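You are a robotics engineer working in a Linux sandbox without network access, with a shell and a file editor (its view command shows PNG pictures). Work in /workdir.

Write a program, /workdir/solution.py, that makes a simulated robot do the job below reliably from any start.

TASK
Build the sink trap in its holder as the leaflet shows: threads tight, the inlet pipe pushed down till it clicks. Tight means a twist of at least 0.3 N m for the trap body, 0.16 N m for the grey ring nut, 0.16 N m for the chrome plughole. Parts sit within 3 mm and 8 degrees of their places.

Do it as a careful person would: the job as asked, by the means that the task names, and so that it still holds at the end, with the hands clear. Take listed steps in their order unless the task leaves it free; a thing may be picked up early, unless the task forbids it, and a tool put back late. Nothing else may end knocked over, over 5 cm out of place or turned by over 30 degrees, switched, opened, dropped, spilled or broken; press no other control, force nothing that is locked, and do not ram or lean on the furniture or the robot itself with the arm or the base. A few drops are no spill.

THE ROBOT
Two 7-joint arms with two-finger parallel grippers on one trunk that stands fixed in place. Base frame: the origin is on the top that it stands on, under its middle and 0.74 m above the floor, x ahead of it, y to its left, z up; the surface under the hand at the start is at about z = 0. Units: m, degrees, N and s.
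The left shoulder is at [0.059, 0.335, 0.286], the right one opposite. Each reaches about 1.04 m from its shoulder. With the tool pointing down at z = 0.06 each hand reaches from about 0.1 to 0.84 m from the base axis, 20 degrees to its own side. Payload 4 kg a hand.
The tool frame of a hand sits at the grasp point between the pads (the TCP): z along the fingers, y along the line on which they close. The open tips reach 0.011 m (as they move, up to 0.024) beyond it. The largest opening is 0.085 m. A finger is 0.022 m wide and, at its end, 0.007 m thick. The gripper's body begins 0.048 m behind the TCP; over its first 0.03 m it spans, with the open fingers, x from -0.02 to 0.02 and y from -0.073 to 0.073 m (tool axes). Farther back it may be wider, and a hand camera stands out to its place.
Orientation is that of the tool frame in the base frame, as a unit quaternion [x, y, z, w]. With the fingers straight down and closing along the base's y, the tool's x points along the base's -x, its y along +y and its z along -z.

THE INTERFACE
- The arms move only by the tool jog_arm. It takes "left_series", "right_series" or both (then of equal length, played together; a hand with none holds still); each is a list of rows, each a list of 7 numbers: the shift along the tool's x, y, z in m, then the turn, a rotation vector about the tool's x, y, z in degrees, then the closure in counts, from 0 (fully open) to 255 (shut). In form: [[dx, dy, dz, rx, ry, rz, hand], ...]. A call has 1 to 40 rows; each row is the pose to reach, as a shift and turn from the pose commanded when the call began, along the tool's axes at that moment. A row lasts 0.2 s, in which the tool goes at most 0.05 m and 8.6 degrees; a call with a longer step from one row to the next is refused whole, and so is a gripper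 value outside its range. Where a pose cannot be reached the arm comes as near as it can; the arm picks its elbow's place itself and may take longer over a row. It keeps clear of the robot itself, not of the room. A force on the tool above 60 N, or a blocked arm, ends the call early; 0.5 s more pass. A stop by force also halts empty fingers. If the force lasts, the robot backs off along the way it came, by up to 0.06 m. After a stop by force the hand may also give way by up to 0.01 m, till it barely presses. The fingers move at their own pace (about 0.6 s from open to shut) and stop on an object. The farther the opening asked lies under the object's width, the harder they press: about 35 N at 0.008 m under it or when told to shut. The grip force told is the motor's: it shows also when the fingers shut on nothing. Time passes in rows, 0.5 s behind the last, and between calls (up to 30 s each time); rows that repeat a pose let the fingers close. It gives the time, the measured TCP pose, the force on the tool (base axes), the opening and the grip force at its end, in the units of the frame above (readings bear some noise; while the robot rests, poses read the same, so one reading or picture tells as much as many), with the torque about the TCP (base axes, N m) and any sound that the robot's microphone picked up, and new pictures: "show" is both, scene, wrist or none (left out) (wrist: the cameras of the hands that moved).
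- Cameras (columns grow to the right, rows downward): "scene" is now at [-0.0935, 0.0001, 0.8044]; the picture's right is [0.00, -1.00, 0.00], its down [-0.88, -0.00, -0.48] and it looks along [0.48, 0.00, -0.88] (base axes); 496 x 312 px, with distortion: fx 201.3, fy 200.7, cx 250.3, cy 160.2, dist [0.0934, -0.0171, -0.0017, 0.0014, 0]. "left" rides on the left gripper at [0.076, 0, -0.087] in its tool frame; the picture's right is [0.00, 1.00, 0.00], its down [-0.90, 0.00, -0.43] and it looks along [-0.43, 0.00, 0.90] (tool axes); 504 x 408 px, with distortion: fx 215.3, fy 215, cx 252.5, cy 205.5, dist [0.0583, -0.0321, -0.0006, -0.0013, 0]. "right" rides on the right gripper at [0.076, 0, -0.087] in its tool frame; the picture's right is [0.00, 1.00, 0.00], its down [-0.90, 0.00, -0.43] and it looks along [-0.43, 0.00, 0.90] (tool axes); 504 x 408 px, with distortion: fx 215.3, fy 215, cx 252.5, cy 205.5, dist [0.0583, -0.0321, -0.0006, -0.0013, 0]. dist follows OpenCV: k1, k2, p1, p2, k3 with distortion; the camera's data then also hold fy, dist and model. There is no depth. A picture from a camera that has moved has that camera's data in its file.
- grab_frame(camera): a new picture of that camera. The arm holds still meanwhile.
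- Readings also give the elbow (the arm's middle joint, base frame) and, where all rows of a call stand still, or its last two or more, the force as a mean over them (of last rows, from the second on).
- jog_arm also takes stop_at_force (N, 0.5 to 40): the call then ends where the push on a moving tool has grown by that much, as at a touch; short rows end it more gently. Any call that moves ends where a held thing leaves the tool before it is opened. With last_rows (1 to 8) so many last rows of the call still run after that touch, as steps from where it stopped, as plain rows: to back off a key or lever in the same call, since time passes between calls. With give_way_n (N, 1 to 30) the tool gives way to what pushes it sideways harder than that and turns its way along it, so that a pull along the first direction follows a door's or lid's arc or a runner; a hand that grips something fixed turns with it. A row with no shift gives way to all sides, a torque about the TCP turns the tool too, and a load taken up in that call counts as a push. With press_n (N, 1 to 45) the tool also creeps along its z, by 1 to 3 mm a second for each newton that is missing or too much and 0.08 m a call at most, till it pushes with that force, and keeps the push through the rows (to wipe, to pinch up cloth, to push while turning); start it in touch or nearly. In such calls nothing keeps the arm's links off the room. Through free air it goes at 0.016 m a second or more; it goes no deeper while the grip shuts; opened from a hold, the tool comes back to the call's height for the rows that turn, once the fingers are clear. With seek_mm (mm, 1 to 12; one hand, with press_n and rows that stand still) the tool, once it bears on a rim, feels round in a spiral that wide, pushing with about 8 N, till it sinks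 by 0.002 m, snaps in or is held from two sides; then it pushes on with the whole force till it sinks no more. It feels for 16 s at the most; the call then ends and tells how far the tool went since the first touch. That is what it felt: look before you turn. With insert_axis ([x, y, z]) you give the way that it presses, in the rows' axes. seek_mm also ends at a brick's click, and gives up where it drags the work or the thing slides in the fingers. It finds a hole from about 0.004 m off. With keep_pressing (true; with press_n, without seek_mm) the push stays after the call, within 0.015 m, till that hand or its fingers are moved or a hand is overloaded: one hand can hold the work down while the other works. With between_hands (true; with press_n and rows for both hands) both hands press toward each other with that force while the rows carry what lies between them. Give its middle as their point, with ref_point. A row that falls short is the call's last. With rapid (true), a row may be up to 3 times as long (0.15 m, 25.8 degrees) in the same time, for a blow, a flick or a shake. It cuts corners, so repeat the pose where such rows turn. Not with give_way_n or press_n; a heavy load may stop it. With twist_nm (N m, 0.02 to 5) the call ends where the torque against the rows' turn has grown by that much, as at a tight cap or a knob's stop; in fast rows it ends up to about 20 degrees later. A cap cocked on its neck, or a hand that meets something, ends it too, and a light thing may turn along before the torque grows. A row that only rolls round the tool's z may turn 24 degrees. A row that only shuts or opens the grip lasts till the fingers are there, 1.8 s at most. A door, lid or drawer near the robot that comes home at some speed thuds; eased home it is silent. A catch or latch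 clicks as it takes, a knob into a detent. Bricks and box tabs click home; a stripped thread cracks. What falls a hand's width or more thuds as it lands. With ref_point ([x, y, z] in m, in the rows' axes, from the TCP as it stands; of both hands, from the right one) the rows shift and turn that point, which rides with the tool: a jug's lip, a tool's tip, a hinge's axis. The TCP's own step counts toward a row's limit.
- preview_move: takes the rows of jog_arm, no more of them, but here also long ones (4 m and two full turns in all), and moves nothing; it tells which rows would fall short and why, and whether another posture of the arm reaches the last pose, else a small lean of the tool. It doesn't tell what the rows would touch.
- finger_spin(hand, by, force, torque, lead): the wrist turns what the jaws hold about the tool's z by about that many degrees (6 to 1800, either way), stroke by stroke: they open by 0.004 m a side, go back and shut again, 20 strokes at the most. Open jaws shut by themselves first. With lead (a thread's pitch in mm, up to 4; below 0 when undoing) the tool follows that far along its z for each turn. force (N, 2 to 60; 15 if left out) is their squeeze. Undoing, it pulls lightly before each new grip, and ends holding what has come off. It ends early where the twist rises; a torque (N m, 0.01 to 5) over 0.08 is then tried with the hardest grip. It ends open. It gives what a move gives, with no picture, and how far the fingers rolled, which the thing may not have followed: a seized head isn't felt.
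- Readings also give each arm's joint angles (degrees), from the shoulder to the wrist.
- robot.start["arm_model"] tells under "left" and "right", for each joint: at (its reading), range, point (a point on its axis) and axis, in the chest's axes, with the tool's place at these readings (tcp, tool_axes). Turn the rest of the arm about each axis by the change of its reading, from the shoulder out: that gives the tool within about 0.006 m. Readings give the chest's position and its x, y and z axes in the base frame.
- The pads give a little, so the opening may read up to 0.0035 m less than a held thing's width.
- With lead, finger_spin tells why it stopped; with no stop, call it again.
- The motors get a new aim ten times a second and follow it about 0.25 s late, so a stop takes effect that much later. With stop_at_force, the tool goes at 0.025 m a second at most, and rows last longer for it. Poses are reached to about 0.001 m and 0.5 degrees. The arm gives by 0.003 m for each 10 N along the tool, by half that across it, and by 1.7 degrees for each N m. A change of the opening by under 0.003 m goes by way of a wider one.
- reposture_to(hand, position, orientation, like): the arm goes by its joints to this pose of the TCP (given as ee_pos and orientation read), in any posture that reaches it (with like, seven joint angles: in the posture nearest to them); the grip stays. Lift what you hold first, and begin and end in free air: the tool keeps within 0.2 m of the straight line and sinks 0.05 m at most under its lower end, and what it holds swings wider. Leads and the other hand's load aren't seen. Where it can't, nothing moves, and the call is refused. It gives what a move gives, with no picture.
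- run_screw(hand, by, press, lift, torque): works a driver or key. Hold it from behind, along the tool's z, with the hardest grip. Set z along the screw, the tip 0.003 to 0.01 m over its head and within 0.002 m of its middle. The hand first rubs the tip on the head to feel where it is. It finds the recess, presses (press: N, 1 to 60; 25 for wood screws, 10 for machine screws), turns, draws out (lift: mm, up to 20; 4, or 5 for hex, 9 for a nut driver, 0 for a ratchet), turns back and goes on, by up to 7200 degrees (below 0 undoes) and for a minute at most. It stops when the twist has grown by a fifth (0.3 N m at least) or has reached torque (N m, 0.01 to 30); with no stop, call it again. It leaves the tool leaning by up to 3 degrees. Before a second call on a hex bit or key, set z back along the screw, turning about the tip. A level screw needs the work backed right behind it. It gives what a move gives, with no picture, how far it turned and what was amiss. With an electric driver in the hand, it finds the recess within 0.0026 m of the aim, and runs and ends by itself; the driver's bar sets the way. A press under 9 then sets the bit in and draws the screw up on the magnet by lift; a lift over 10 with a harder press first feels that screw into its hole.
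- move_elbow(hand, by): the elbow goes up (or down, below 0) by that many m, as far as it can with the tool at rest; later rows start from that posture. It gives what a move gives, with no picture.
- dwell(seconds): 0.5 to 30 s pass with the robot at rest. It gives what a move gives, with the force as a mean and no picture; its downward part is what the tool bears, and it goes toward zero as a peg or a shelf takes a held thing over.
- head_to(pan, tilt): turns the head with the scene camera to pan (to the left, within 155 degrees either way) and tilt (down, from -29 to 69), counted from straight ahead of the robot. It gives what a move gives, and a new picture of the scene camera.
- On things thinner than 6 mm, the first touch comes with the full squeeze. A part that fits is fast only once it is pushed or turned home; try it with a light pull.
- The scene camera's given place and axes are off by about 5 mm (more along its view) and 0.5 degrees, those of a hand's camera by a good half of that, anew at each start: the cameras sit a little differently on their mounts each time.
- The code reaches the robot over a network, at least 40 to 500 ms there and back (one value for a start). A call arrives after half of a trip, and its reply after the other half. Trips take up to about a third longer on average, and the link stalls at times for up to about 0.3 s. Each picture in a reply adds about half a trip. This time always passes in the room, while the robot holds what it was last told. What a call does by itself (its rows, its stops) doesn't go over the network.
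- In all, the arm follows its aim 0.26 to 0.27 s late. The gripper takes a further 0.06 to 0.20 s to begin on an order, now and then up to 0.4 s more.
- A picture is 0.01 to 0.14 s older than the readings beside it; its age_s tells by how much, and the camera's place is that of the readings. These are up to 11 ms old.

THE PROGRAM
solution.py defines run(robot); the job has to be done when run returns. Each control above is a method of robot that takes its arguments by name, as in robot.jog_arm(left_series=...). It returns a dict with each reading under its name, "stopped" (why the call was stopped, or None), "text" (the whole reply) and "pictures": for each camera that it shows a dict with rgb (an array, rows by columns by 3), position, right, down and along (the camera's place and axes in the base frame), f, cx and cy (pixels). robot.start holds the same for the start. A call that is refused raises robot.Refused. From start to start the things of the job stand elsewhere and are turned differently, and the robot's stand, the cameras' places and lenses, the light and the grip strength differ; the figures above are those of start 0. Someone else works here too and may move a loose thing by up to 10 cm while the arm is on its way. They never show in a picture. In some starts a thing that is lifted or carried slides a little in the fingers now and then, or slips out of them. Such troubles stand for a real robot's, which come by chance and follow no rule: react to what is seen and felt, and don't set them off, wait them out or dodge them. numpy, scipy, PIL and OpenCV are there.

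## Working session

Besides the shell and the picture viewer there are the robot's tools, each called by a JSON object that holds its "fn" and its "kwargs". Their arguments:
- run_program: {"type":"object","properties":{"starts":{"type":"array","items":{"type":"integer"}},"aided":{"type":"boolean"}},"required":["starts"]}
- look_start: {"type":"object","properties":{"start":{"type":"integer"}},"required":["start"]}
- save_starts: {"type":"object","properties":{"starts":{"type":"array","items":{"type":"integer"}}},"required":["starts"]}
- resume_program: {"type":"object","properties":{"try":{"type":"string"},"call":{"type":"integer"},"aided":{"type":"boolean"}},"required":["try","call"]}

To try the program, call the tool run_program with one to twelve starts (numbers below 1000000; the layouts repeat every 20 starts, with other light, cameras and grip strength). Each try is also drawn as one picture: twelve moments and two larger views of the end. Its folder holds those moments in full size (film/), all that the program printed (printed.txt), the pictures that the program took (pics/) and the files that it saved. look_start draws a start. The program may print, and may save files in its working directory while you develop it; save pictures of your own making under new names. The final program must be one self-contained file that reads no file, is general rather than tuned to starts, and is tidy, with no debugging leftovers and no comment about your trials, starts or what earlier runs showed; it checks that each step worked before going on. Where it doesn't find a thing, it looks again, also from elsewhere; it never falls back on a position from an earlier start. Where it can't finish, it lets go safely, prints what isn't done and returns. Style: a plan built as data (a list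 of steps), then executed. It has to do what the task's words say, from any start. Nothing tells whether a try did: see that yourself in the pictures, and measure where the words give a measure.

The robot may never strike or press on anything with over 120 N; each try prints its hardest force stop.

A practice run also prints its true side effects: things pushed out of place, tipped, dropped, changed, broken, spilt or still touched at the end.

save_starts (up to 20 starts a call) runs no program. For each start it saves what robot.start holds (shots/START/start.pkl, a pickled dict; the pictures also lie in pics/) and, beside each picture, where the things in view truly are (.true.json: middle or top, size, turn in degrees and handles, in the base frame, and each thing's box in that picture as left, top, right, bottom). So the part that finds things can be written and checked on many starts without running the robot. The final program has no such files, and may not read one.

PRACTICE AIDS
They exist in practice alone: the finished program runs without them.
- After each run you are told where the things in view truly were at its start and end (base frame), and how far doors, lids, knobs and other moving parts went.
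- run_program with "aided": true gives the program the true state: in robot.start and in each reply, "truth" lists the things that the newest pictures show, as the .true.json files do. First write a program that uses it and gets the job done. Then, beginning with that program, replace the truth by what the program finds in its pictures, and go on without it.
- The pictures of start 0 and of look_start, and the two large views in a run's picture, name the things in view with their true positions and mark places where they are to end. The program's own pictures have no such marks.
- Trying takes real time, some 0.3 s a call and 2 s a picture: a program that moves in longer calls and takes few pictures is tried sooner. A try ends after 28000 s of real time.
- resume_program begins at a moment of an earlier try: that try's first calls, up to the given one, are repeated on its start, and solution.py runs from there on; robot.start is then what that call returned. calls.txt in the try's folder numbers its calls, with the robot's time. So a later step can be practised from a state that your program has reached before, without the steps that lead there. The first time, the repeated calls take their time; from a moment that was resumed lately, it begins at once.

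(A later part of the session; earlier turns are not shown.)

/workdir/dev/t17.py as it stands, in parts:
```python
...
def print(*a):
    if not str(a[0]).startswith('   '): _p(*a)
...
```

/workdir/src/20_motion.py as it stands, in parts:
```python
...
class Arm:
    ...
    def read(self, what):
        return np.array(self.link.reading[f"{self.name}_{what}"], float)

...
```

```bash
cd /workdir && grep -A200 "done: push" runs/037_start42/log.txt | sed -E 's/screw_into_pipe\///; s/ J\[[^]]*\]//' | cut -c1-220
```

```text
## done: push in the inlet pipe till it clicks
274 set_in/pick/take/approach/use/park/travel/rise/move r t680.4 p[0.3688, -0.0308, 0.3018] y-85.4 z[0.1 0.1] F[0.3, 0.6, 0.1] T[-0.01, 0.01, -0.02] g0.0849/0.1 
275 set_in/pick/take/approach/use/park/travel/go/move r t686.1 p[0.2509, -0.6204, 0.3574] y-149.8 z[0.2 0.3] F[-0.5, 0.2, 1.0] T[-0.02, -0.02, 0.0] g0.0849/0.0 
276 set_in/pick/take/approach/use/park/reposture r t687.6 p[0.2503, -0.6202, 0.3597] y-149.7 z[0.1 0.1] F[-0.1, -0.1, 0.7] T[-0.01, 0.03, 0.0] g0.0849/0.0 
277 set_in/pick/take/approach/travel/go/move l t695.6 p[0.3057, -0.1396, 0.3005] y60.3 z[-0.3  0.1] F[-0.3, 0.0, -0.7] T[0.01, -0.01, -0.01] g0.0849/0.1 
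278 set_in/pick/take/approach/can_reach every row is in reach
279 set_in/pick/take/look PIC 66
280 set_in/pick/take/move l t699.3 p[0.3043, -0.138, 0.0681] y59.9 z[-0.1  0.1] F[0.0, 0.4, 0.4] T[-0.01, 0.03, 0.0] g0.0784/0.0 
281 set_in/pick/take/sight/look PIC 67
##    sight chrome plughole 0.75
282 set_in/pick/take/settle/move l t701.5 p[0.3062, -0.1386, 0.0675] y59.9 z[-0.1  0.1] F[0.0, -0.4, -0.2] T[-0.01, 0.02, -0.01] g0.0784/0.1 
283 set_in/pick/take/move l t703.9 p[0.3073, -0.1375, 0.0348] y59.9 z[-0.1  0.1] F[-1.0, -0.4, -0.5] T[-0.01, 0.01, 0.0] g0.0784/0.0 
284 set_in/pick/take/sight/look PIC 68
##    sight chrome plughole 0.72
285 set_in/pick/take/settle/move l t706.1 p[0.3068, -0.1391, 0.038] y59.9 z[-0.1  0.1] F[0.6, 0.2, -0.3] T[-0.01, 0.03, 0.0] g0.0784/0.1 
286 set_in/pick/take/set_fingers l t708.0 p[0.3068, -0.1391, 0.0381] y59.7 z[0. 0.] F[-1.6, 0.3, 0.1] T[-0.05, -0.01, 0.02] g0.059/34.1 
287 set_in/pick/take/look PIC 69
288 set_in/offer/carry/glide l t713.4 p[0.3668, -0.0303, 0.2116] y119.9 z[-0.1 -0.1] F[0.2, 0.5, -2.0] T[0.01, 0.0, 0.01] g0.059/34.1 
289 set_in/offer/check_grip/look_at_fingers/look PIC 70
##    inhand chrome plughole [ 0.7 -0.1 -0.1] [ 0.4 -0.2 -0. ] 0.78 
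290 set_in/offer/settle/move l t716.1 p[0.3685, -0.0303, 0.1995] y119.9 z[-0.1 -0.1] F[0.8, 0.5, -1.0] T[0.0, 0.0, 0.0] g0.059/33.4 
291 set_in/offer/seat/<lambda>/lower/move l t719.4 p[0.3695, -0.0299, 0.1886] y119.9 z[-0.2 -0.1] F[-0.7, -1.0, 0.1] T[0.03, 0.07, -0.01] g0.059/33.7 stopped in row 12 (left hand): the force on the tool changed by as muc
##    seat chrome plughole 0 0.5
292 set_in/release/set_fingers l t721.4 p[0.3699, -0.0294, 0.1886] y119.9 z[-0.2 -0.1] F[0.2, 0.5, 0.0] T[-0.02, 0.01, 0.0] g0.0723/0.1 
293 set_in/inspect/rise/move l t722.8 p[0.3679, -0.0287, 0.2204] y119.9 z[0.3 0.1] F[0.2, 0.3, 0.3] T[-0.03, 0.0, 0.02] g0.0723/0.0 
294 set_in/inspect/move l t725.1 p[0.3703, -0.0312, 0.2245] y80.5 z[ 0.3 -0.2] F[-0.7, -0.7, -0.2] T[0.0, 0.02, -0.01] g0.0849/0.1 
295 set_in/inspect/look PIC 71
296 set_in/inspect/swing l t729.3 p[0.3675, -0.0305, 0.2227] y-179.7 z[-0.1 -0.1] F[0.4, 0.2, -0.4] T[0.01, 0.04, 0.0] g0.0849/0.0 
297 set_in/inspect/look PIC 72
##    seen chrome plughole [-0.2  0.2  0.6] 2.4 0.1 0.78
298 hold_pipe/rise/move l t732.8 p[0.3662, -0.0292, 0.2971] y-179.7 z[-0.1 -0.1] F[0.0, 0.3, -0.4] T[0.0, -0.01, 0.02] g0.0849/0.0 
299 hold_pipe/travel/go/move l t736.9 p[0.3704, 0.0549, 0.3032] y-89.8 z[  0.2 -51.8] F[0.2, -0.2, -0.1] T[0.02, -0.01, 0.01] g0.0705/0.0 
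300 hold_pipe/settle/move l t739.2 p[0.3655, 0.0543, 0.1438] y-90.1 z[ -0.1 -57.3] F[-0.3, 1.1, 0.2] T[-0.02, 0.01, 0.0] g0.0705/0.1 
301 hold_pipe/settle/move l t740.6 p[0.3689, 0.0555, 0.1484] y-90.1 z[ -0.1 -57.3] F[-1.1, -0.3, -0.1] T[-0.01, -0.01, -0.01] g0.0705/0.0 
302 hold_pipe/settle/move l t741.9 p[0.3679, 0.0544, 0.1464] y-90.1 z[ -0.1 -57.3] F[-0.4, 0.7, -0.3] T[-0.01, -0.04, 0.02] g0.0705/0.0 
303 hold_pipe/move l t746.1 p[0.3691, -0.023, 0.1466] y-90.1 z[ -0.1 -57.3] F[0.5, 0.2, -0.2] T[-0.01, 0.0, -0.02] g0.0705/0.0 
304 hold_pipe/settle/move l t747.5 p[0.3692, -0.0228, 0.1466] y-90.2 z[ -0.2 -57.3] F[0.0, 0.1, 0.1] T[0.0, 0.02, 0.0] g0.0705/0.1 
305 hold_pipe/set_fingers l t749.5 p[0.3682, -0.0231, 0.1455] y-89.7 z[  0.3 -57.3] F[0.3, -0.5, 0.4] T[0.01, -0.01, 0.06] g0.0485/30.7 
306 hold_pipe l t751.7 p[0.3685, -0.023, 0.146] y-87.0 z[  3.  -57.2] F[-0.4, -0.7, 0.0] T[0.05, 0.18, 0.01] g0.0485/30.5 
307 travel/go/move r t757.5 p[0.3659, -0.0312, 0.3009] y-32.2 z[0.1 0.1] F[-0.2, 0.1, -0.5] T[-0.02, 0.03, 0.0] g0.0849/0.1 
308 drive/regrip/swing r t761.7 p[0.3677, -0.0279, 0.188] y-32.2 z[0.1 0.1] F[0.1, 0.0, 0.9] T[-0.02, 0.0, 0.0] g0.0722/0.1 
309 drive/regrip/set_fingers r t763.5 p[0.3675, -0.0283, 0.1885] y-32.2 z[ 0.1 -0.1] F[-1.4, -2.5, 0.8] T[-0.07, 0.03, 0.0] g0.0589/33.4 
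310 drive/turn r t769.9 p[0.3702, -0.0298, 0.1868] y121.6 z[-0.2 -0.6] F[0.1, -5.3, 4.8] T[-0.22, 0.14, 0.03] g0.0589/34.3 
##    stroke 206 [ 0.3702 -0.0298  0.1868] [ 0.1 -5.3  4.8] [-0.22  0.14  0.03] None
311 drive/regrip/swing r t775.2 p[0.3645, -0.0276, 0.1841] y-32.6 z[0.1 0.1] F[0.3, 0.6, 0.2] T[0.02, 0.0, -0.03] g0.0723/0.1 
312 drive/regrip/set_fingers r t777.0 p[0.3647, -0.0275, 0.1845] y-32.6 z[0.3 0.2] F[0.5, 0.7, 1.3] T[0.01, -0.03, -0.02] g0.0588/32.7 
313 drive/turn r t783.3 p[0.3692, -0.0321, 0.1828] y121.3 z[ 0.2 -0.4] F[7.3, -7.6, 5.0] T[-0.23, 0.11, 0.03] g0.0588/32.3 
##    stroke 412 [ 0.3692 -0.0321  0.1828] [ 7.3 -7.6  5. ] [-0.23  0.11  0.03] None
314 drive/regrip/swing r t788.7 p[0.3613, -0.0259, 0.1824] y-32.2 z[0.1 0.3] F[-0.2, -0.8, 0.3] T[0.03, -0.01, 0.0] g0.0719/0.0 
315 drive/regrip/set_fingers r t790.3 p[0.3615, -0.0257, 0.1825] y-32.2 z[0.1 0.4] F[0.3, 1.6, 1.2] T[0.01, -0.03, 0.03] g0.0581/31.9 
316 drive/turn r t798.0 p[0.369, -0.0326, 0.1809] y121.0 z[ 0.4 -0.4] F[9.7, -11.2, 5.3] T[-0.2, -0.03, 0.0] g0.0581/31.7 
##    stroke 619 [ 0.369  -0.0326  0.1809] [  9.7 -11.2   5.3] [-0.2  -0.03  0.  ] None
317 drive/regrip/swing r t803.5 p[0.3606, -0.0223, 0.1806] y-31.9 z[-0.   0.3] F[0.1, -0.9, 0.7] T[0.0, -0.02, -0.01] g0.0721/0.0 
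318 drive/regrip/set_fingers r t805.3 p[0.3601, -0.0228, 0.1808] y-32.0 z[-0.1  0. ] F[-0.8, -2.9, 0.7] T[-0.11, 0.02, -0.04] g0.0589/32.9 
319 drive/turn r t815.4 p[0.3678, -0.0288, 0.1788] y121.6 z[ 0.7 -0.4] F[11.6, -13.8, 4.5] T[-0.21, -0.22, 0.02] g0.0576/30.2 heard: pop
##    stroke 825 [ 0.3678 -0.0288  0.1788] [ 11.6 -13.8   4.5] [-0.21 -0.22  0.02] None
320 drive/regrip/swing r t822.1 p[0.3595, -0.0227, 0.1797] y-32.0 z[-0.4  0.1] F[-0.1, 0.6, 0.5] T[0.02, -0.01, 0.02] g0.0719/0.1 
321 drive/regrip/set_fingers r t823.7 p[0.3597, -0.0226, 0.1801] y-32.2 z[-0.3  0.2] F[-0.2, 0.5, -0.5] T[0.03, -0.01, 0.0] g0.0587/31.2 
322 drive/turn r t825.8 p[0.3633, -0.0193, 0.1792] y-66.8 z[0.6 0.9] F[1.1, 0.4, 0.6] T[0.11, -0.04, -0.08] g0.0587/31.0 stopped in row 4 (right hand): the torque grew by the amount asked; the commanded pose is now the m
##    stroke 860 [ 0.3633 -0.0193  0.1792] [1.1 0.4 0.6] [ 0.11 -0.04 -0.08] stopped in row 4 (right hand): the torque grew by the amount asked; the commanded pose is now the measured one
323 drive/tighten/turn r t830.9 p[0.3654, -0.0202, 0.1786] y-91.1 z[1.9 0.9] F[0.8, 0.0, -0.7] T[0.02, -0.04, 0.07] g0.0587/31.1 heard: snap / stopped in row 11 (right hand): the torque grew by the amount asked; the comm
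##    twist 43.5 0.07
324 drive/tighten r t832.5 p[0.3654, -0.0204, 0.1788] y-94.0 z[2.  0.9] F[1.4, -1.6, -0.3] T[0.04, 0.01, 0.51] g0.0587/30.8 
##    twist 39.8 0.51
325 drive/set_fingers r t834.1 p[0.3657, -0.0196, 0.1794] y-95.2 z[2.  0.9] F[-0.3, -0.1, -0.3] T[0.0, 0.02, -0.04] g0.0724/0.0 
326 set_fingers l t835.8 p[0.3657, -0.0239, 0.1468] y-87.4 z[  2.6 -57.2] F[0.8, 0.0, -0.5] T[0.01, -0.03, 0.01] g0.0703/0.0 
327 move l t838.3 p[0.3681, 0.0569, 0.147] y-90.3 z[ -0.3 -57.3] F[0.4, 0.4, -0.3] T[0.0, -0.03, -0.02] g0.0703/0.1 
328 use/park/travel/rise/move r t840.4 p[0.365, -0.0182, 0.3019] y-95.3 z[0. 1.] F[-0.5, 0.3, -0.6] T[0.02, 0.01, -0.01] g0.0724/0.0 
329 use/park/travel/go/move r t846.1 p[0.2477, -0.6212, 0.3557] y-150.1 z[-0.3 -0.1] F[0.3, -0.6, -0.6] T[0.01, -0.01, 0.03] g0.0724/0.1 
330 use/park/rise/move r t847.5 p[0.2489, -0.621, 0.3614] y-150.1 z[-0.3 -0.1] F[0.7, -0.4, -0.5] T[0.01, -0.01, -0.01] g0.0724/0.1 
331 use/park/reposture r t849.2 p[0.2504, -0.6199, 0.3597] y-150.1 z[0.1 0. ] F[-0.1, 0.0, 0.2] T[-0.02, 0.02, 0.0] g0.0724/0.1 
332 move l t851.5 p[0.3683, 0.0547, 0.2997] y-90.0 z[ -0.  -51.7] F[0.2, -0.3, 0.1] T[-0.01, 0.01, -0.02] g0.0703/0.1 
333 travel/go/move l t855.6 p[0.3679, -0.0326, 0.3003] y-179.8 z[-0.1  0.1] F[0.3, -0.2, 0.7] T[0.0, 0.0, -0.07] g0.0703/0.1 
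334 check_home/inspect/move l t857.4 p[0.3671, -0.0298, 0.2148] y-179.7 z[-0.2  0.1] F[0.6, -0.7, 0.2] T[-0.01, 0.01, 0.01] g0.0851/0.1 
335 check_home/inspect/look PIC 73
336 check_home/inspect/swing l t861.6 p[0.3699, -0.0285, 0.2161] y79.9 z[-0.2  0. ] F[0.3, -0.5, 0.3] T[-0.03, 0.01, 0.0] g0.0851/0.0 
337 check_home/inspect/look PIC 74
##    seen chrome plughole [-0.8  0.7  2.6] 2.3 0.1 0.76
## done: screw in the chrome plughole
338 close/set_in/pick/take/approach/travel/rise/move l t865.5 p[0.3696, -0.0277, 0.2966] y79.9 z[0. 0.] F[0.5, 0.2, -0.3] T[0.01, 0.02, 0.01] g0.0851/0.0 
339 close/set_in/pick/take/approach/travel/go/move l t868.4 p[0.1661, -0.2179, 0.3045] y99.9 z[ 1.5 -9.4] F[0.1, 0.6, -1.1] T[0.03, 0.01, 0.02] g0.0851/0.1 
340 close/set_in/pick/take/approach/can_reach every row is in reach
341 close/set_in/pick/take/look PIC 75
342 close/set_in/pick/take/move l t872.1 p[0.169, -0.2192, 0.0756] y100.0 z[ 2.1 -9.9] F[0.5, -0.5, 1.0] T[0.07, 0.03, -0.01] g0.0347/0.2 
343 close/set_in/pick/take/sight/look PIC 76
##    sight blue stopper 0.87
344 close/set_in/pick/take/settle/move l t874.3 p[0.1681, -0.2185, 0.0745] y100.0 z[ 2.1 -9.9] F[0.5, -0.1, -0.7] T[0.02, -0.03, 0.0] g0.0347/0.1 
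345 close/set_in/pick/take/move l t876.6 p[0.1691, -0.2168, 0.0422] y100.0 z[ 1.5 -9.9] F[0.5, 0.0, -0.1] T[-0.03, -0.01, 0.02] g0.0347/0.1 
346 close/set_in/pick/take/sight/look PIC 77
##    sight blue stopper 0.81
347 close/set_in/pick/take/settle/move l t878.9 p[0.1682, -0.2177, 0.0429] y100.0 z[ 1.5 -9.9] F[0.4, 0.7, 0.2] T[-0.03, -0.01, 0.01] g0.0347/0.1 
348 close/set_in/pick/take/set_fingers l t880.8 p[0.1685, -0.2182, 0.0431] y100.0 z[ 1.5 -9.9] F[-0.6, 0.2, 0.4] T[-0.01, -0.01, -0.02] g0.0143/32.0 
349 close/set_in/pick/take/look PIC 78
##    aside blue stopper [ 0.229 -0.096  0.043] 90 -10 -24
350 close/set_in/put_aside/carry/glide l t892.6 p[0.2293, -0.0958, 0.0601] y89.8 z[ 0.1 -9.8] F[0.5, 0.5, -0.7] T[-0.05, -0.02, -0.02] g0.0143/32.2 
351 close/set_in/put_aside/move l t896.6 p[0.2287, -0.0964, 0.0429] y89.8 z[ 0.1 -9.8] F[-0.2, 0.1, 0.0] T[0.02, 0.0, 0.0] g0.0143/31.7 stopped in row 16 (left hand): the force on the tool changed by as much as was asked
352 close/set_in/put_aside/release/set_fingers l t898.2 p[0.2287, -0.0964, 0.0428] y89.8 z[ 0.1 -9.8] F[0.1, 0.3, -0.6] T[-0.01, -0.01, 0.02] g0.0274/0.2 
353 close/set_in/pick/search/candidates/<lambda>/look_round/rise/move l t901.0 p[0.2304, -0.0951, 0.3001] y89.9 z[ -0.2 -10.1] F[0.5, 0.0, 0.3] T[0.0, -0.01, 0.01] g0.0274/0.1 
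354 close/set_in/pick/search/candidates/<lambda>/look_round/travel/go/move l t903.6 p[0.2288, -0.1006, 0.3007] y41.5 z[-0.3  0. ] F[0.1, 0.3, -0.3] T[-0.01, 0.0, 0.0] g0.0856/0.0 
355 close/set_in/pick/search/candidates/<lambda>/look_round/look PIC 79
356 close/set_in/pick/search/candidates/<lambda>/look_round/travel/go/move l t909.4 p[0.2292, -0.0996, 0.3008] y-178.2 z[ 0.2 -0.2] F[0.0, 0.3, 0.3] T[0.0, 0.01, 0.0] g0.0856/0.1 
357 close/set_in/pick/search/candidates/<lambda>/look_round/look PIC 80
##    fallen blue stopper [(array([ 0.23, -0.1 ,  0.  ]), 0, 0.75)]
358 close/set_in/pick/search/candidates/look_closely/travel/go/move l t913.3 p[0.2393, -0.1002, 0.3004] y-179.8 z[ 0.2 -0.1] F[-0.4, -0.1, -0.4] T[0.0, -0.01, 0.0] g0.0856/0.0 
359 close/set_in/pick/search/candidates/look_closely/glide l t918.1 p[0.2367, -0.0992, 0.1031] y-179.8 z[ 0.2 -0.1] F[0.1, -0.3, 0.1] T[0.0, 0.02, 0.02] g0.0856/0.1 
360 close/set_in/pick/search/candidates/look_closely/look PIC 81
361 close/set_in/pick/search/candidates/look_closely/glide l t922.8 p[0.2327, -0.1106, 0.1062] y99.8 z[ 0.  -0.2] F[-0.1, 0.2, -0.4] T[-0.02, 0.01, 0.0] g0.0856/0.0 
362 close/set_in/pick/search/candidates/look_closely/look PIC 82
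363 close/set_in/pick/search/candidates/look_closely/glide l t927.4 p[0.2193, -0.1042, 0.1046] y20.0 z[ 0.  -0.1] F[-0.5, 0.2, 0.1] T[0.02, -0.02, 0.0] g0.0856/0.0 
364 close/set_in/pick/search/candidates/look_closely/look PIC 83
##    anyhow blue stopper [(0, 0.88), (57, 0.25), (134, 0.3)] [(1, 0.83), (1, 0.83), (1, 0.83), (0, 0.83), (1, 0.83), (1, 0.83), (1, 0.83)]
##    search blue stopper [ 0.229 -0.1    0.014] 0 0 0.88
365 close/set_in/pick/take/approach/travel/rise/move l t943.2 p[0.2192, -0.1038, 0.3023] y20.1 z[-0.1 -0.1] F[0.1, 0.0, 0.7] T[-0.03, 0.0, -0.01] g0.0856/0.1 
366 close/set_in/pick/take/approach/travel/go/move l t946.8 p[0.2295, -0.1007, 0.2976] y110.0 z[-0.2  0.1] F[-0.5, 0.2, -0.1] T[-0.01, 0.03, -0.01] g0.0856/0.1 
367 close/set_in/pick/take/approach/can_reach every row is in reach
368 close/set_in/pick/take/look PIC 84
369 close/set_in/pick/take/move l t950.5 p[0.2243, -0.1007, 0.0751] y110.0 z[-0.3  0.2] F[-0.5, 0.4, -0.4] T[-0.03, 0.0, -0.01] g0.0347/0.1 
370 close/set_in/pick/take/sight/look PIC 85
##    sight blue stopper 0.85
371 close/set_in/pick/take/settle/move l t952.7 p[0.2302, -0.0997, 0.0751] y110.0 z[-0.3  0.2] F[0.5, -0.2, 0.6] T[0.02, 0.0, 0.0] g0.0347/0.0 
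372 close/set_in/pick/take/settle/move l t954.0 p[0.231, -0.0995, 0.0759] y110.0 z[ 0.  -0.2] F[-0.2, 0.2, -0.1] T[0.0, -0.04, 0.04] g0.0347/0.0 
373 close/set_in/pick/take/settle/move l t955.4 p[0.2294, -0.0995, 0.0747] y110.0 z[ 0. -0.] F[0.8, -0.4, -0.4] T[-0.01, -0.01, 0.0] g0.0347/0.0 
374 close/set_in/pick/take/move l t957.8 p[0.2314, -0.1014, 0.043] y110.0 z[ 0. -0.] F[-0.2, 0.2, -0.5] T[-0.01, 0.02, -0.03] g0.0347/0.0 
375 close/set_in/pick/take/sight/look PIC 86
##    sight blue stopper 0.74
376 close/set_in/pick/take/settle/move l t960.1 p[0.2295, -0.1009, 0.0443] y110.0 z[ 0. -0.] F[1.0, -0.6, 0.2] T[0.01, -0.02, -0.02] g0.0347/0.2 
377 close/set_in/pick/take/set_fingers l t962.0 p[0.2296, -0.1009, 0.0443] y110.0 z[ 0. -0.] F[-0.8, -0.6, 0.0] T[0.0, 0.0, 0.0] g0.0135/25.2 
378 close/set_in/pick/take/look PIC 87
379 close/set_in/offer/carry/glide l t967.3 p[0.3683, -0.0306, 0.2292] y119.8 z[ 0.1 -0.1] F[-0.2, -0.7, 0.0] T[-0.03, -0.01, 0.05] g0.0135/26.6 
380 close/set_in/offer/check_grip/look_at_fingers/look PIC 88
##    inhand blue stopper [ 0.5  0.3 -0.2] [0.7 0.3 0. ] 0.95 
381 close/set_in/offer/settle/move l t969.7 p[0.3674, -0.0306, 0.2203] y119.9 z[ 0.  -0.2] F[1.1, 0.6, -1.0] T[0.0, 0.01, 0.01] g0.0135/26.6 
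382 close/set_in/offer/seat/<lambda>/lower/move l t973.1 p[0.3675, -0.0297, 0.2082] y119.9 z[ 0.  -0.2] F[-0.5, -0.8, 0.6] T[-0.06, 0.0, -0.03] g0.0135/26.4 stopped in row 12 (left hand): the force on the tool changed by
##    seat blue stopper 0 1.9
383 close/set_in/release/set_fingers l t974.6 p[0.3675, -0.0297, 0.2081] y119.9 z[ 0.  -0.2] F[0.3, 0.5, 0.1] T[0.01, -0.01, -0.01] g0.0276/0.1 
384 close/set_in/inspect/rise/move l t976.0 p[0.3663, -0.031, 0.2353] y119.7 z[ 0.1 -0.2] F[0.6, -1.3, -0.1] T[0.0, 0.0, 0.0] g0.0276/0.0 
385 close/set_in/inspect/move l t978.4 p[0.3705, -0.0299, 0.2333] y80.5 z[0. 0.] F[1.0, 0.8, 0.4] T[0.0, 0.04, -0.01] g0.0849/0.1 
386 close/set_in/inspect/look PIC 89
387 close/set_in/inspect/swing l t982.7 p[0.3676, -0.0293, 0.2335] y-179.5 z[0. 0.] F[0.4, 0.5, 0.3] T[0.0, -0.04, 0.02] g0.0849/0.1 
388 close/set_in/inspect/look PIC 90
##    seen blue stopper [-0.9  0.8  1.3] 0.7 0.1 1.0
## done: put in the blue stopper
389 withdraw/park/travel/rise/move l t985.5 p[0.3671, -0.0294, 0.2983] y-179.7 z[0. 0.] F[-0.3, -0.6, -0.3] T[-0.02, -0.04, 0.01] g0.0849/0.1 
390 withdraw/park/travel/go/move l t991.8 p[0.2497, 0.62, 0.3637] y150.1 z[-0.1  0. ] F[0.9, 0.6, 0.3] T[0.02, 0.0, 0.0] g0.0849/0.1 
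391 withdraw/park/reposture l t993.0 p[0.2501, 0.6202, 0.3599] y150.1 z[-0.1 -0.1] F[0.4, 0.3, -0.3] T[0.02, 0.0, 0.01] g0.0849/0.1 
```

```bash
cd /workdir && cat > dev/s1.py <<'E'
import re,glob,sys,numpy as np
run=sys.argv[1]
for d in sorted(glob.glob(f'/workdir/runs/{run}_start*')):
    L=open(d+'/log.txt').read().split('\n'); H={}; out=[]; cur=[]
    for l in L:
        m=re.match(r'##\s+holder (\w)\w+ \[\s*([-\d.]+)\s+([-\d.]+)',l)
        if m: H[m[1]]=np.array([float(m[2]),float(m[3])])
        m=re.match(r'\d+ (\S+) (\w) t\S+ p(\[.*?\]) y(\S+) z\[.*?\] F(\[.*?\]) T(\[.*?\])',l)
        if m and 'drive' in m[1]:
            p=np.array(eval(m[3])); F=np.array(eval(m[5])); e=np.linalg.norm(p[:2]-H[m[2]])*1000
            if m[1].endswith('regrip/set_fingers'): z0=p[2]; cur.append(f"{e:.1f}")
            elif m[1].endswith('drive/turn'): cur[-1]+=f">{e:.1f}/{np.linalg.norm(F[:2]):.0f}N/{(z0-p[2])*1000:.1f}"
            elif m[1].endswith('drive/set_fingers'): out.append(m[2]+' '+' '.join(cur)+' | '+' '.join(tw)); cur=[]
            if m[1].endswith('tighten/turn'): tw=[f"y{float(m[4]):.0f}"]
            if m[1].endswith('tighten'): tw.append(str(eval(m[6])[2]))
    print(d[-7:]); print('\n'.join('   '+o for o in out))
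E
python3 dev/s1.py 037
```

```text
start40
   l 0.7>0.5/1N/1.2 0.4>0.5/1N/1.8 0.8>0.9/1N/1.6 1.1>0.4/2N/1.9 1.6>0.3/3N/2.1 1.4 | y-159 0.19 0.28 0.31 0.41 0.48 0.51
   l 0.6>0.3/2N/1.0 1.1>0.6/2N/1.6 1.5>0.1/3N/1.9 2.1>0.6/4N/1.8 2.1>0.4/2N/2.4 2.4 | y-161 0.13 0.21 0.2 0.23 0.31
   r 1.4>1.1/3N/1.6 1.7>0.8/3N/1.2 2.1>0.5/4N/1.5 1.9>0.3/5N/1.4 2.4>0.7/4N/1.3 2.3 | y-74 0.15 0.15 0.15 0.19 0.22 0.25 0.25 0.26 0.31
start41
   l 0.5>1.2/2N/1.3 0.9>0.4/3N/1.1 1.3>0.5/3N/1.0 1.2>0.1/3N/1.2 1.1>0.3/3N/1.5 1.3 | y-157 0.19 0.24 0.34 0.42 0.42 0.5
   l 0.7>1.0/2N/1.0 1.2>0.7/3N/1.2 1.4>0.5/3N/1.0 1.4>0.6/4N/1.1 1.6>0.2/3N/1.0 2.0 | y-160 0.11 0.2 0.23 0.23 0.26 0.28 0.26 0.3 0.29 0.48
   r 1.1>1.2/4N/1.3 2.2>1.9/7N/1.4 4.0>1.6/10N/1.0 6.0>2.1/12N/1.4 6.9>1.1/13N/1.3 8.3 | y-91 0.11 0.18 0.17 0.22 0.27 0.22 0.24 0.25 0.34
start42
   l 1.2>1.3/3N/1.3 0.8>0.2/2N/1.6 0.9>0.5/2N/1.3 1.1>0.3/3N/1.3 0.7>0.3/1N/1.4 0.3 | y-157 0.17 0.29 0.34 0.39 0.41 0.48 0.52
   l 1.2>0.9/2N/1.2 0.9>0.6/2N/1.1 1.6>1.2/2N/1.2 1.6>0.3/3N/0.7 2.1>0.0/3N/1.0 1.2 | y-160 0.12 0.17 0.22 0.25 0.28 0.24 0.28 0.29 0.28 0.54
   r 1.7>2.8/5N/1.7 3.7>2.8/11N/1.7 7.3>3.1/15N/1.6 10.3>1.3/18N/2.0 10.7>11.5/1N/0.9 | y-91 0.51
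start43
   r 0.4>0.2/2N/1.1 0.5>1.2/2N/1.6 1.6>0.7/2N/1.9 1.3>0.6/4N/2.5 2.6>0.3/4N/3.0 2.2 | y-83 0.2 0.26 0.22 0.36 0.43 0.42 0.49
   r 0.8>1.1/1N/1.3 0.9>1.1/3N/1.4 2.2>0.7/4N/1.5 3.2>0.7/5N/2.0 2.6>0.7/4N/2.1 2.9 | y-77 0.14 0.23 0.21 0.27 0.27 0.26 0.32
   r 1.7>0.9/4N/1.4 2.5>0.6/6N/1.4 2.5>0.9/7N/1.2 2.8>0.4/7N/1.1 3.1>0.7/7N/1.3 3.4 | y-72 0.17 0.15 0.18 0.19 0.17 0.25 0.24 0.26 0.27 0.29
start44
   r 0.2>0.8/2N/0.9 1.3>1.4/3N/1.3 2.5>1.4/4N/1.0 3.0>0.7/6N/1.6 3.2>1.4/6N/0.9 3.7 | y-62 0.18 0.23 0.32 0.39 0.45 0.49
   r 0.9>1.8/3N/1.0 2.0>0.4/3N/0.4 2.5>1.1/2N/0.3 2.9>1.2/4N/0.6 2.5>1.4/4N/1.0 3.3 | y-61 0.13 0.16 0.21 0.26 0.28 0.26 0.27 0.29 0.3 0.49
   r 0.3>1.3/1N/1.2 1.0>1.9/4N/1.2 3.7>2.2/9N/1.1 5.6>2.1/11N/1.0 7.8>1.5/15N/0.8 9.2 | y-66 0.07 0.12 0.1 0.08 0.06 0.11 0.09 0.14 0.18 0.16 0.18 0.25 0.25 0.14 0.21 0.24 0.28 0.27 0.33
start45

start46
   l 1.2>0.9/1N/1.3 0.1>1.1/2N/1.3 1.8>0.4/3N/1.8 2.4>0.1/4N/2.1 1.8>0.9/3N/1.8 2.1 | y-159 0.24 0.29 0.35 0.44 0.47 0.51
   l 0.5>0.6/2N/1.0 0.6>1.0/2N/1.1 1.4>0.2/3N/0.7 2.2>0.3/2N/0.9 3.0>1.4/2N/1.0 2.2 | y-160 0.18 0.17 0.19 0.24 0.23 0.3 0.28 0.28 0.27 0.49
   r 0.3>0.4/1N/1.2 0.7>0.8/1N/1.4 0.5>0.5/4N/1.2 1.5>0.9/4N/1.0 3.0>1.4/6N/1.2 4.0 | y-61 0.15 0.17 0.22 0.15 0.23 0.26 0.29
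start47
   l 1.2>1.1/3N/0.8 0.1>0.4/1N/1.3 0.9>0.2/1N/0.7 1.6>0.8/3N/1.1 1.2>0.4/3N/1.9 1.1 | y-158 0.2 0.26 0.39 0.41 0.45 0.47 0.53
   l 0.5>0.5/0N/1.3 0.5>0.2/1N/1.0 0.6>0.5/1N/1.1 0.6>0.6/2N/1.1 1.1>0.4/2N/1.2 0.8 | y-160 0.19 0.15 0.21 0.24 0.27 0.27 0.25 0.3 0.28 0.49
   r 0.4>0.8/3N/1.4 1.0>0.8/3N/1.4 1.1>1.1/3N/1.5 2.9>1.6/7N/1.1 4.6>1.6/9N/1.3 6.3 | y-61 0.14 0.14 0.24 0.2 0.28 0.28 0.27 0.26 0.28 0.25 0.42
start48
   l 0.5>0.2/2N/1.4 1.1>0.5/2N/1.7 0.3>0.4/2N/1.5 0.7>0.1/3N/1.3 2.1>0.9/3N/0.9 0.4 | y-166 0.17 0.26 0.37 0.38 0.46 0.46 0.52
   r 1.7>0.6/2N/0.9 0.8>0.4/1N/1.1 0.9>0.4/0N/1.2 0.9>0.3/2N/1.1 2.2>0.4/2N/1.5 2.1 | y-51 0.21 0.2 0.24 0.22 0.27 0.29 0.24 0.31
   r 2.2>1.3/4N/1.3 2.3>1.0/4N/1.3 2.2>0.4/4N/1.3 2.0>0.4/5N/1.2 2.2>0.7/4N/1.4 3.1 | y-47 0.11 0.16 0.15 0.24 0.19 0.29
start49
   r 0.2>0.7/1N/0.8 1.7>1.3/2N/0.8 1.3>0.8/2N/0.8 1.2>0.8/2N/1.3 1.1>0.7/3N/1.1 2.4 | y-64 0.2 0.33 0.38 0.35 0.41 0.42 0.45 0.51
   l 1.0>0.3/3N/1.2 1.6>1.7/2N/0.9 3.5>1.9/2N/0.3 1.3>0.6/3N/0.7 1.3>0.8/3N/1.6 2.4 | y-161 0.15 0.18 0.2 0.23 0.26 0.27 0.31
   r 4.3>2.8/7N/1.6 4.5>2.0/8N/1.5 3.6>1.7/8N/1.7 4.8>1.6/9N/1.4 6.0>1.4/11N/1.3 6.4 | y-78 0.14 0.16 0.12 0.19 0.2 0.26 0.29
start50
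   l 0.7>0.3/1N/1.1 1.0>0.9/2N/1.2 1.5>0.4/3N/1.0 0.7>0.2/2N/1.2 1.3>0.3/3N/1.1 1.0 | y-162 0.22 0.23 0.35 0.42 0.41 0.5
   l 0.9>0.4/1N/0.9 1.3>0.5/3N/1.0 1.7>0.7/1N/1.2 2.1>0.3/3N/0.6 1.1>0.2/2N/0.8 1.3 | y-162 0.17 0.15 0.22 0.24 0.27 0.25 0.32
   r 0.8>1.6/3N/1.4 1.8>1.3/6N/1.4 2.1>0.8/7N/1.6 3.2>1.5/6N/1.2 5.1>0.8/9N/1.1 5.2 | y-65 0.12 0.19 0.23 0.25 0.26 0.3
start51
   r 0.6>0.8/1N/1.4 1.2>1.1/2N/1.2 2.1>0.6/2N/1.4 1.0>0.7/2N/1.5 1.9>0.8/2N/0.7 1.4 | y-59 0.17 0.27 0.31 0.24 0.38 0.4 0.47 0.53
   r 0.8>0.4/2N/1.0 1.6>0.4/3N/0.8 1.7>0.8/3N/0.5 1.5>0.3/1N/0.9 1.7>0.3/2N/1.3 1.8 | y-54 0.16 0.22 0.2 0.23 0.29 0.26 0.26 0.35
   r 2.5>0.4/5N/1.3 1.7>0.7/3N/1.1 2.2>0.6/5N/1.4 2.1>0.5/4N/1.6 0.9>1.3/2N/1.4 0.5 | y-53 0.15 0.13 0.21 0.21 0.21 0.24 0.26 0.27 0.26 0.3
```

```bash
cd /workdir && for n in "trap bottom" "black seal" "trap body" "red seal" "grey ring" "inlet pipe" "chrome" "blue"; do echo "-- $n"; for d in runs/037_*; do grep -h "seen $n" $d/log.txt | sed -E 's/.*\[ *([-0-9.]+) +([-0-9.]+) +([-0-9.]+) *\] ([-0-9.]+) ([-0-9.]+) ([-0-9.]+)/z\3 t\4 y\5/' | sed -E 's/ y-?0\.[0-9]//' | paste -sd','; done | paste -sd'|'; done; grep -h -E "heard|left the|out of reach|blocked|above 60|SLID|dropped|aside|## +search" runs/037_*/log.txt | grep -v "heard: snap" | sed -E 's/ t[0-9.]+ p.*J\[[^]]*\]//' | cut -c1-170; grep -h "seat " runs/037_*/log.txt | grep -v " 0 " 
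```

```text
-- trap bottom
z0.1 t0.1|z0.3 t0.1|z0.4 t0.2 y3.3|z0.2 t0.5|z0.2 t0.5 y4.1||z0.3 t0.1|z0.3 t0.1 y-2.6|z-0.1 t0.2 y-1.4|z0.3 t0.2 y-1.3|z-0.1 t0.2 y1.0|z0.5 t0.3
-- black seal
z-0.1 t1.9|z0.5 t1.2|z0.4 t1.8|z-0.1 t2.1|z0.4 t1.2||z0.3 t1.5|z0.2 t2.2|z0.2 t1.7|z-0.1 t1.9|z0. t1.6|z0.2 t1.4
-- trap body
z0. t0.4 y-98.7,z-0.4 t0.5 y-95.6|z0.1 t0.4 y-97.5,z-0.8 t0.5 y-91.3|z-0.1 t0.6 y-97.9,z-0.7 t0.6 y-94.0|z0.3 t0.4 y-98.5,z-0.3 t0.5 y-93.3|z0.1 t0.3 y-98.7,z-0.2 t0.4 y-92.8||z-0.1 t0.2 y-98.8,z-0.3 t0.5 y-93.8|z0.4 t0.3 y-98.5,z-0.4 t0.5 y-94.9|z-0.2 t0.6 y-98.3,z-1. t0.2 y-94.4|z-0.1 t0.1 y-97.6,z-0.5 t0.2 y-94.1|z-0.2 t0.4 y-99.0,z-0.3 t0.6 y-94.5|z0.1 t0.1 y-98.7,z-0.2 t0.4 y-95.0
-- red seal
z-0.5 t0.1|z-0.8 t0.3|z-0.7 t0.3|z-0.5 t0.2|z-0.1 t1.0||z-0.6 t0.1|z-0.4 t0.3|z-0.8 t0.5|z-1.4 t0.1|z-1.1 t0.6|z-0.6 t0.0
-- grey ring
z0.1 t0.7,z0.1 t0.5|z0.3 t0.6,z0.1 t0.6|z0.2 t0.2,z-0.4 t0.5|z0.3 t1.0,z0.2 t0.8|z0.4 t0.5,z0.1 t0.6||z0.4 t0.6,z0.1 t0.5|z0.3 t0.5,z0.1 t0.4|z0.3 t0.6,z0.2 t0.6|z-0.5 t0.5,z-0.3 t0.6|z0.1 t0.1,z-0.1 t0.8|z0. t0.3,z-0. t0.7
-- inlet pipe
z1.5 t1.7,z0.2 t1.2|z0.2 t1.3,z0.4 t1.3|z0.2 t1.3,z0.4 t1.3|z0.1 t1.2,z0.2 t1.1|z0.8 t0.9,z0.5 t0.6||z0.2 t1.2,z0.2 t2.1|z0.1 t1.6,z0. t2.6|z0. t1.3,z0.2 t2.1|z-0.4 t2.0,z-0.2 t1.5|z-0.2 t1.4,z-0. t2.0|z0. t1.1,z0.2 t1.3
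-- chrome
z0.9 t1.9,z0.5 t1.8|z0.2 t1.8,z0.2 t1.9|z0.6 t2.4,z2.6 t2.3|z0.3 t1.1,z0.4 t1.8|z0.7 t1.2,z0.4 t2.7||z-0. t2.6,z0.5 t2.1|z0.4 t2.5,z0.4 t2.1|z0.3 t2.7,z-0.1 t2.8|z0.7 t1.7,z0.4 t2.0|z0.4 t1.8,z0.2 t2.5|z0.3 t1.9,z0.4 t2.2
-- blue
z-0.9 t1.1|z-0.5 t1.0|z1.3 t0.7|z-0.5 t0.6|z-0.8 t0.6||z-0.6 t1.0|z-1.3 t0.3|z-1.4 t1.7|z-1.2 t1.5|z-0.8 t1.4|z-0.8 t0.4
##    aside inlet pipe [ 0.229 -0.096  0.079] 110 -10 -2
235 click/set_in/put_aside/carry/glide l 
236 click/set_in/put_aside/move l stopped in row 16 (left hand): the force on the tool changed by as much as was asked; the commanded pose now lies on the row's line, as 
237 click/set_in/put_aside/release/set_fingers l 
##    search inlet pipe [ 0.229 -0.101  0.036] 0 0 0.81
##    search chrome plughole [ 0.25  -0.129  0.014] 0 0 0.66
61 set_in/offer/carry/glide l stopped in row 15 (left hand): the held thing left the tool; the commanded pose is now the measured one
##    dropped trap bottom
##    search trap bottom [0.376 0.1   0.026] 0 0 0.78
##    inhand trap body [1.  0.3 0.9] [ 0.7  1.7 -1.1] 0.84 SLID
319 screw_into_pipe/drive/turn r heard: pop
##    aside blue stopper [ 0.229 -0.096  0.043] 90 -10 -24
350 close/set_in/put_aside/carry/glide l 
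351 close/set_in/put_aside/move l stopped in row 16 (left hand): the force on the tool changed by as much as was asked; the commanded pose now lies on the row's line, as 
352 close/set_in/put_aside/release/set_fingers l 
##    search blue stopper [ 0.229 -0.1    0.014] 0 0 0.88
##    search trap bottom [ 0.177 -0.077  0.026] 0 0 0.81
##    inhand trap body [ 0.9 -1.1 -0.3] [-0.   0.3 -0.4] 0.77 SLID
##    aside red seal [0.329 0.197 0.028] 240 -10 -3
180 set_in/put_aside/carry/glide r 
181 set_in/put_aside/move r stopped in row 15 (right hand): the force on the tool changed by as much as was asked; the commanded pose now lies on the row's line, as far a
182 set_in/put_aside/release/set_fingers r 
##    search red seal [0.33  0.2   0.005] 0 0 0.97
346 screw_into_pipe/drive/turn r heard: pop
##    aside blue stopper [ 0.328 -0.221  0.043] 120 -10 5
396 close/set_in/put_aside/carry/glide l 
397 close/set_in/put_aside/move l stopped in row 16 (left hand): the force on the tool changed by as much as was asked; the commanded pose now lies on the row's line, as 
398 close/set_in/put_aside/release/set_fingers l 
##    search blue stopper [ 0.329 -0.225  0.014] 0 0 0.89
##    aside grey ring nut [ 0.231 -0.097  0.023] 90 -10 -24
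187 screw/set_in/put_aside/carry/glide l 
188 screw/set_in/put_aside/move l stopped in row 14 (left hand): the force on the tool changed by as much as was asked; the commanded pose now lies on the row's line, as 
189 screw/set_in/put_aside/release/set_fingers l 
##    search grey ring nut [ 0.23  -0.102  0.009] 0 0 0.63
##    aside red seal [0.328 0.197 0.028] 240 -10 -3
171 set_in/put_aside/carry/glide r 
172 set_in/put_aside/move r stopped in row 15 (right hand): the force on the tool changed by as much as was asked; the commanded pose now lies on the row's line, as far a
173 set_in/put_aside/release/set_fingers r 
##    search red seal [0.331 0.2   0.005] 0 0 0.98
##    aside blue stopper [ 0.303 -0.18   0.043] 70 15 -40
380 close/set_in/put_aside/carry/glide l 
381 close/set_in/put_aside/move l stopped in row 15 (left hand): the force on the tool changed by as much as was asked; the commanded pose now lies on the row's line, as 
382 close/set_in/put_aside/release/set_fingers l 
##    search blue stopper [ 0.306 -0.175  0.014] 0 0 0.87
##    aside inlet pipe [ 0.185 -0.052  0.08 ] 160 15 44
249 click/set_in/put_aside/carry/glide l 
250 click/set_in/put_aside/move l stopped in row 16 (left hand): the force on the tool changed by as much as was asked; the commanded pose now lies on the row's line, as 
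251 click/set_in/put_aside/release/set_fingers l 
##    search inlet pipe [ 0.18  -0.048  0.036] 0 0 0.71
##    inhand chrome plughole [ 0.  -0.3  3.6] [-0.1 -0.2 -0. ] 0.79 SLID
60 set_in/offer/carry/glide l stopped in row 12 (left hand): the held thing left the tool; the commanded pose is now the measured one
##    dropped trap bottom
##    search trap bottom [0.415 0.098 0.026] 0 0 0.78
##    aside grey ring nut [0.452 0.076 0.023] 160 -10 15
211 screw/set_in/put_aside/carry/glide l 
212 screw/set_in/put_aside/move l stopped in row 15 (left hand): the force on the tool changed by as much as was asked; the commanded pose now lies on the row's line, as 
213 screw/set_in/put_aside/release/set_fingers l 
##    search grey ring nut [0.456 0.075 0.009] 0 0 0.68
##    inhand inlet pipe [ 0.9 -0.2  2.2] [ 1. -1.  0.] 0.87 SLID
##    seat trap bottom 1 0.2
##    seat trap bottom 1 0.1
##    seat trap bottom 1 11.4
##    seat trap bottom 2 7.5
##    seat trap bottom 3 0.4
##    seat black sealing ring 1 0.1
##    seat trap bottom 1 -0.4
##    seat black sealing ring 1 0.2
##    seat black sealing ring 1 0.5
##    seat black sealing ring 1 5.7
##    seat black sealing ring 2 -0.2
##    seat black sealing ring 1 0.1
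```

```bash
cd /workdir && cat > dev/s2.py <<'E'
import re,glob,sys,numpy as np,math
run=sys.argv[1]
for d in sorted(glob.glob(f'/workdir/runs/{run}_start*')):
    L=open(d+'/log.txt').read().split('\n'); o=[]
    for l in L:
        m=re.match(r'(\d+) (\S+) (\w) t\S+ p(\[.*?\]) y(\S+) z\[.*?\] F.* J(\[.*?\])',l)
        if m:
            J=np.radians(eval(m[6]))
            def Rz(a): return np.array([[math.cos(a),-math.sin(a),0],[math.sin(a),math.cos(a),0],[0,0,1]])
            def Ry(a): return np.array([[math.cos(a),0,math.sin(a)],[0,1,0],[-math.sin(a),0,math.cos(a)]])
            A=Rz(-J[0])@Ry(J[1]); e=A[:,2]*0.421; w=e+(A@Rz(J[2])@Ry(J[3]))[:,2]*0.314
            u=w/np.linalg.norm(w); ep=e-(e@u)*u; up=np.array([0,0,1.])-u[2]*u
            ang=math.degrees(math.atan2(np.cross(up,ep)@u,up@ep))
            o.append((abs(ang),int(m[1]),m[2][-40:],m[3],round(0.286+e[2],2),round(math.degrees(J[6]))))
    a=np.array([x[0] for x in o]); print(d[-7:],'median',np.median(a).round(),'90%',np.percentile(a,90).round(),[ (round(x[0]),)+x[1:] for x in sorted(o)[-1:]], 'maxJ7',max(abs(x[5]) for x in o))
E
python3 dev/s2.py 037; python3 dev/s2.py 036; grep -rh "move_elbow" runs/*/calls.txt | head -3
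```

```text
start40 median 11.0 90% 26.0 [(58, 28, 'survey/measure_holder/move', 'r', np.float64(0.55), 61)] maxJ7 119
start41 median 9.0 90% 21.0 [(58, 29, 'survey/measure_holder/move', 'r', np.float64(0.55), 61)] maxJ7 149
start42 median 9.0 90% 23.0 [(58, 34, 'measure_holder/use/park/travel/rise/move', 'r', np.float64(0.59), 63)] maxJ7 145
start43 median 9.0 90% 25.0 [(63, 34, 'y/measure_holder/use/park/travel/go/move', 'r', np.float64(0.61), 41)] maxJ7 136
start44 median 10.0 90% 24.0 [(58, 33, 'measure_holder/use/park/travel/rise/move', 'r', np.float64(0.59), 62)] maxJ7 149
start45 median 12.0 90% 58.0 [(63, 33, 'y/measure_holder/use/park/travel/go/move', 'r', np.float64(0.61), 41)] maxJ7 120
start46 median 11.0 90% 25.0 [(57, 30, 'survey/measure_holder/move', 'r', np.float64(0.56), 61)] maxJ7 150
start47 median 12.0 90% 20.0 [(58, 30, 'survey/measure_holder/move', 'r', np.float64(0.55), 61)] maxJ7 151
start48 median 10.0 90% 26.0 [(69, 35, 'y/measure_holder/use/park/travel/go/move', 'r', np.float64(0.59), 36)] maxJ7 148
start49 median 12.0 90% 25.0 [(58, 29, 'survey/measure_holder/move', 'r', np.float64(0.55), 61)] maxJ7 142
start50 median 9.0 90% 27.0 [(59, 28, 'survey/measure_holder/move', 'r', np.float64(0.56), 58)] maxJ7 119
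start51 median 14.0 90% 25.0 [(59, 33, 'measure_holder/use/park/travel/rise/move', 'r', np.float64(0.58), 62)] maxJ7 154
start20 median 11.0 90% 31.0 [(66, 1, 'survey/park/travel/rise/move', 'l', np.float64(0.57), 127)] maxJ7 127
start22 median 8.0 90% 30.0 [(58, 28, 'survey/measure_holder/move', 'r', np.float64(0.55), 61)] maxJ7 119
start23 median 10.0 90% 26.0 [(63, 34, 'y/measure_holder/use/park/travel/go/move', 'r', np.float64(0.61), 41)] maxJ7 142
start24 median 7.0 90% 26.0 [(58, 29, 'survey/measure_holder/move', 'r', np.float64(0.55), 61)] maxJ7 142
start25 median 13.0 90% 29.0 [(60, 35, 'y/measure_holder/use/park/travel/go/move', 'r', np.float64(0.62), 43)] maxJ7 138
start29 median 8.0 90% 29.0 [(68, 75, 'ck/take/approach/use/park/travel/go/move', 'l', np.float64(0.59), 37)] maxJ7 119
start30 median 11.0 90% 28.0 [(60, 35, 'y/measure_holder/use/park/travel/go/move', 'r', np.float64(0.62), 43)] maxJ7 145
start31 median 10.0 90% 36.0 [(60, 29, 'survey/measure_holder/move', 'r', np.float64(0.55), 60)] maxJ7 157
```

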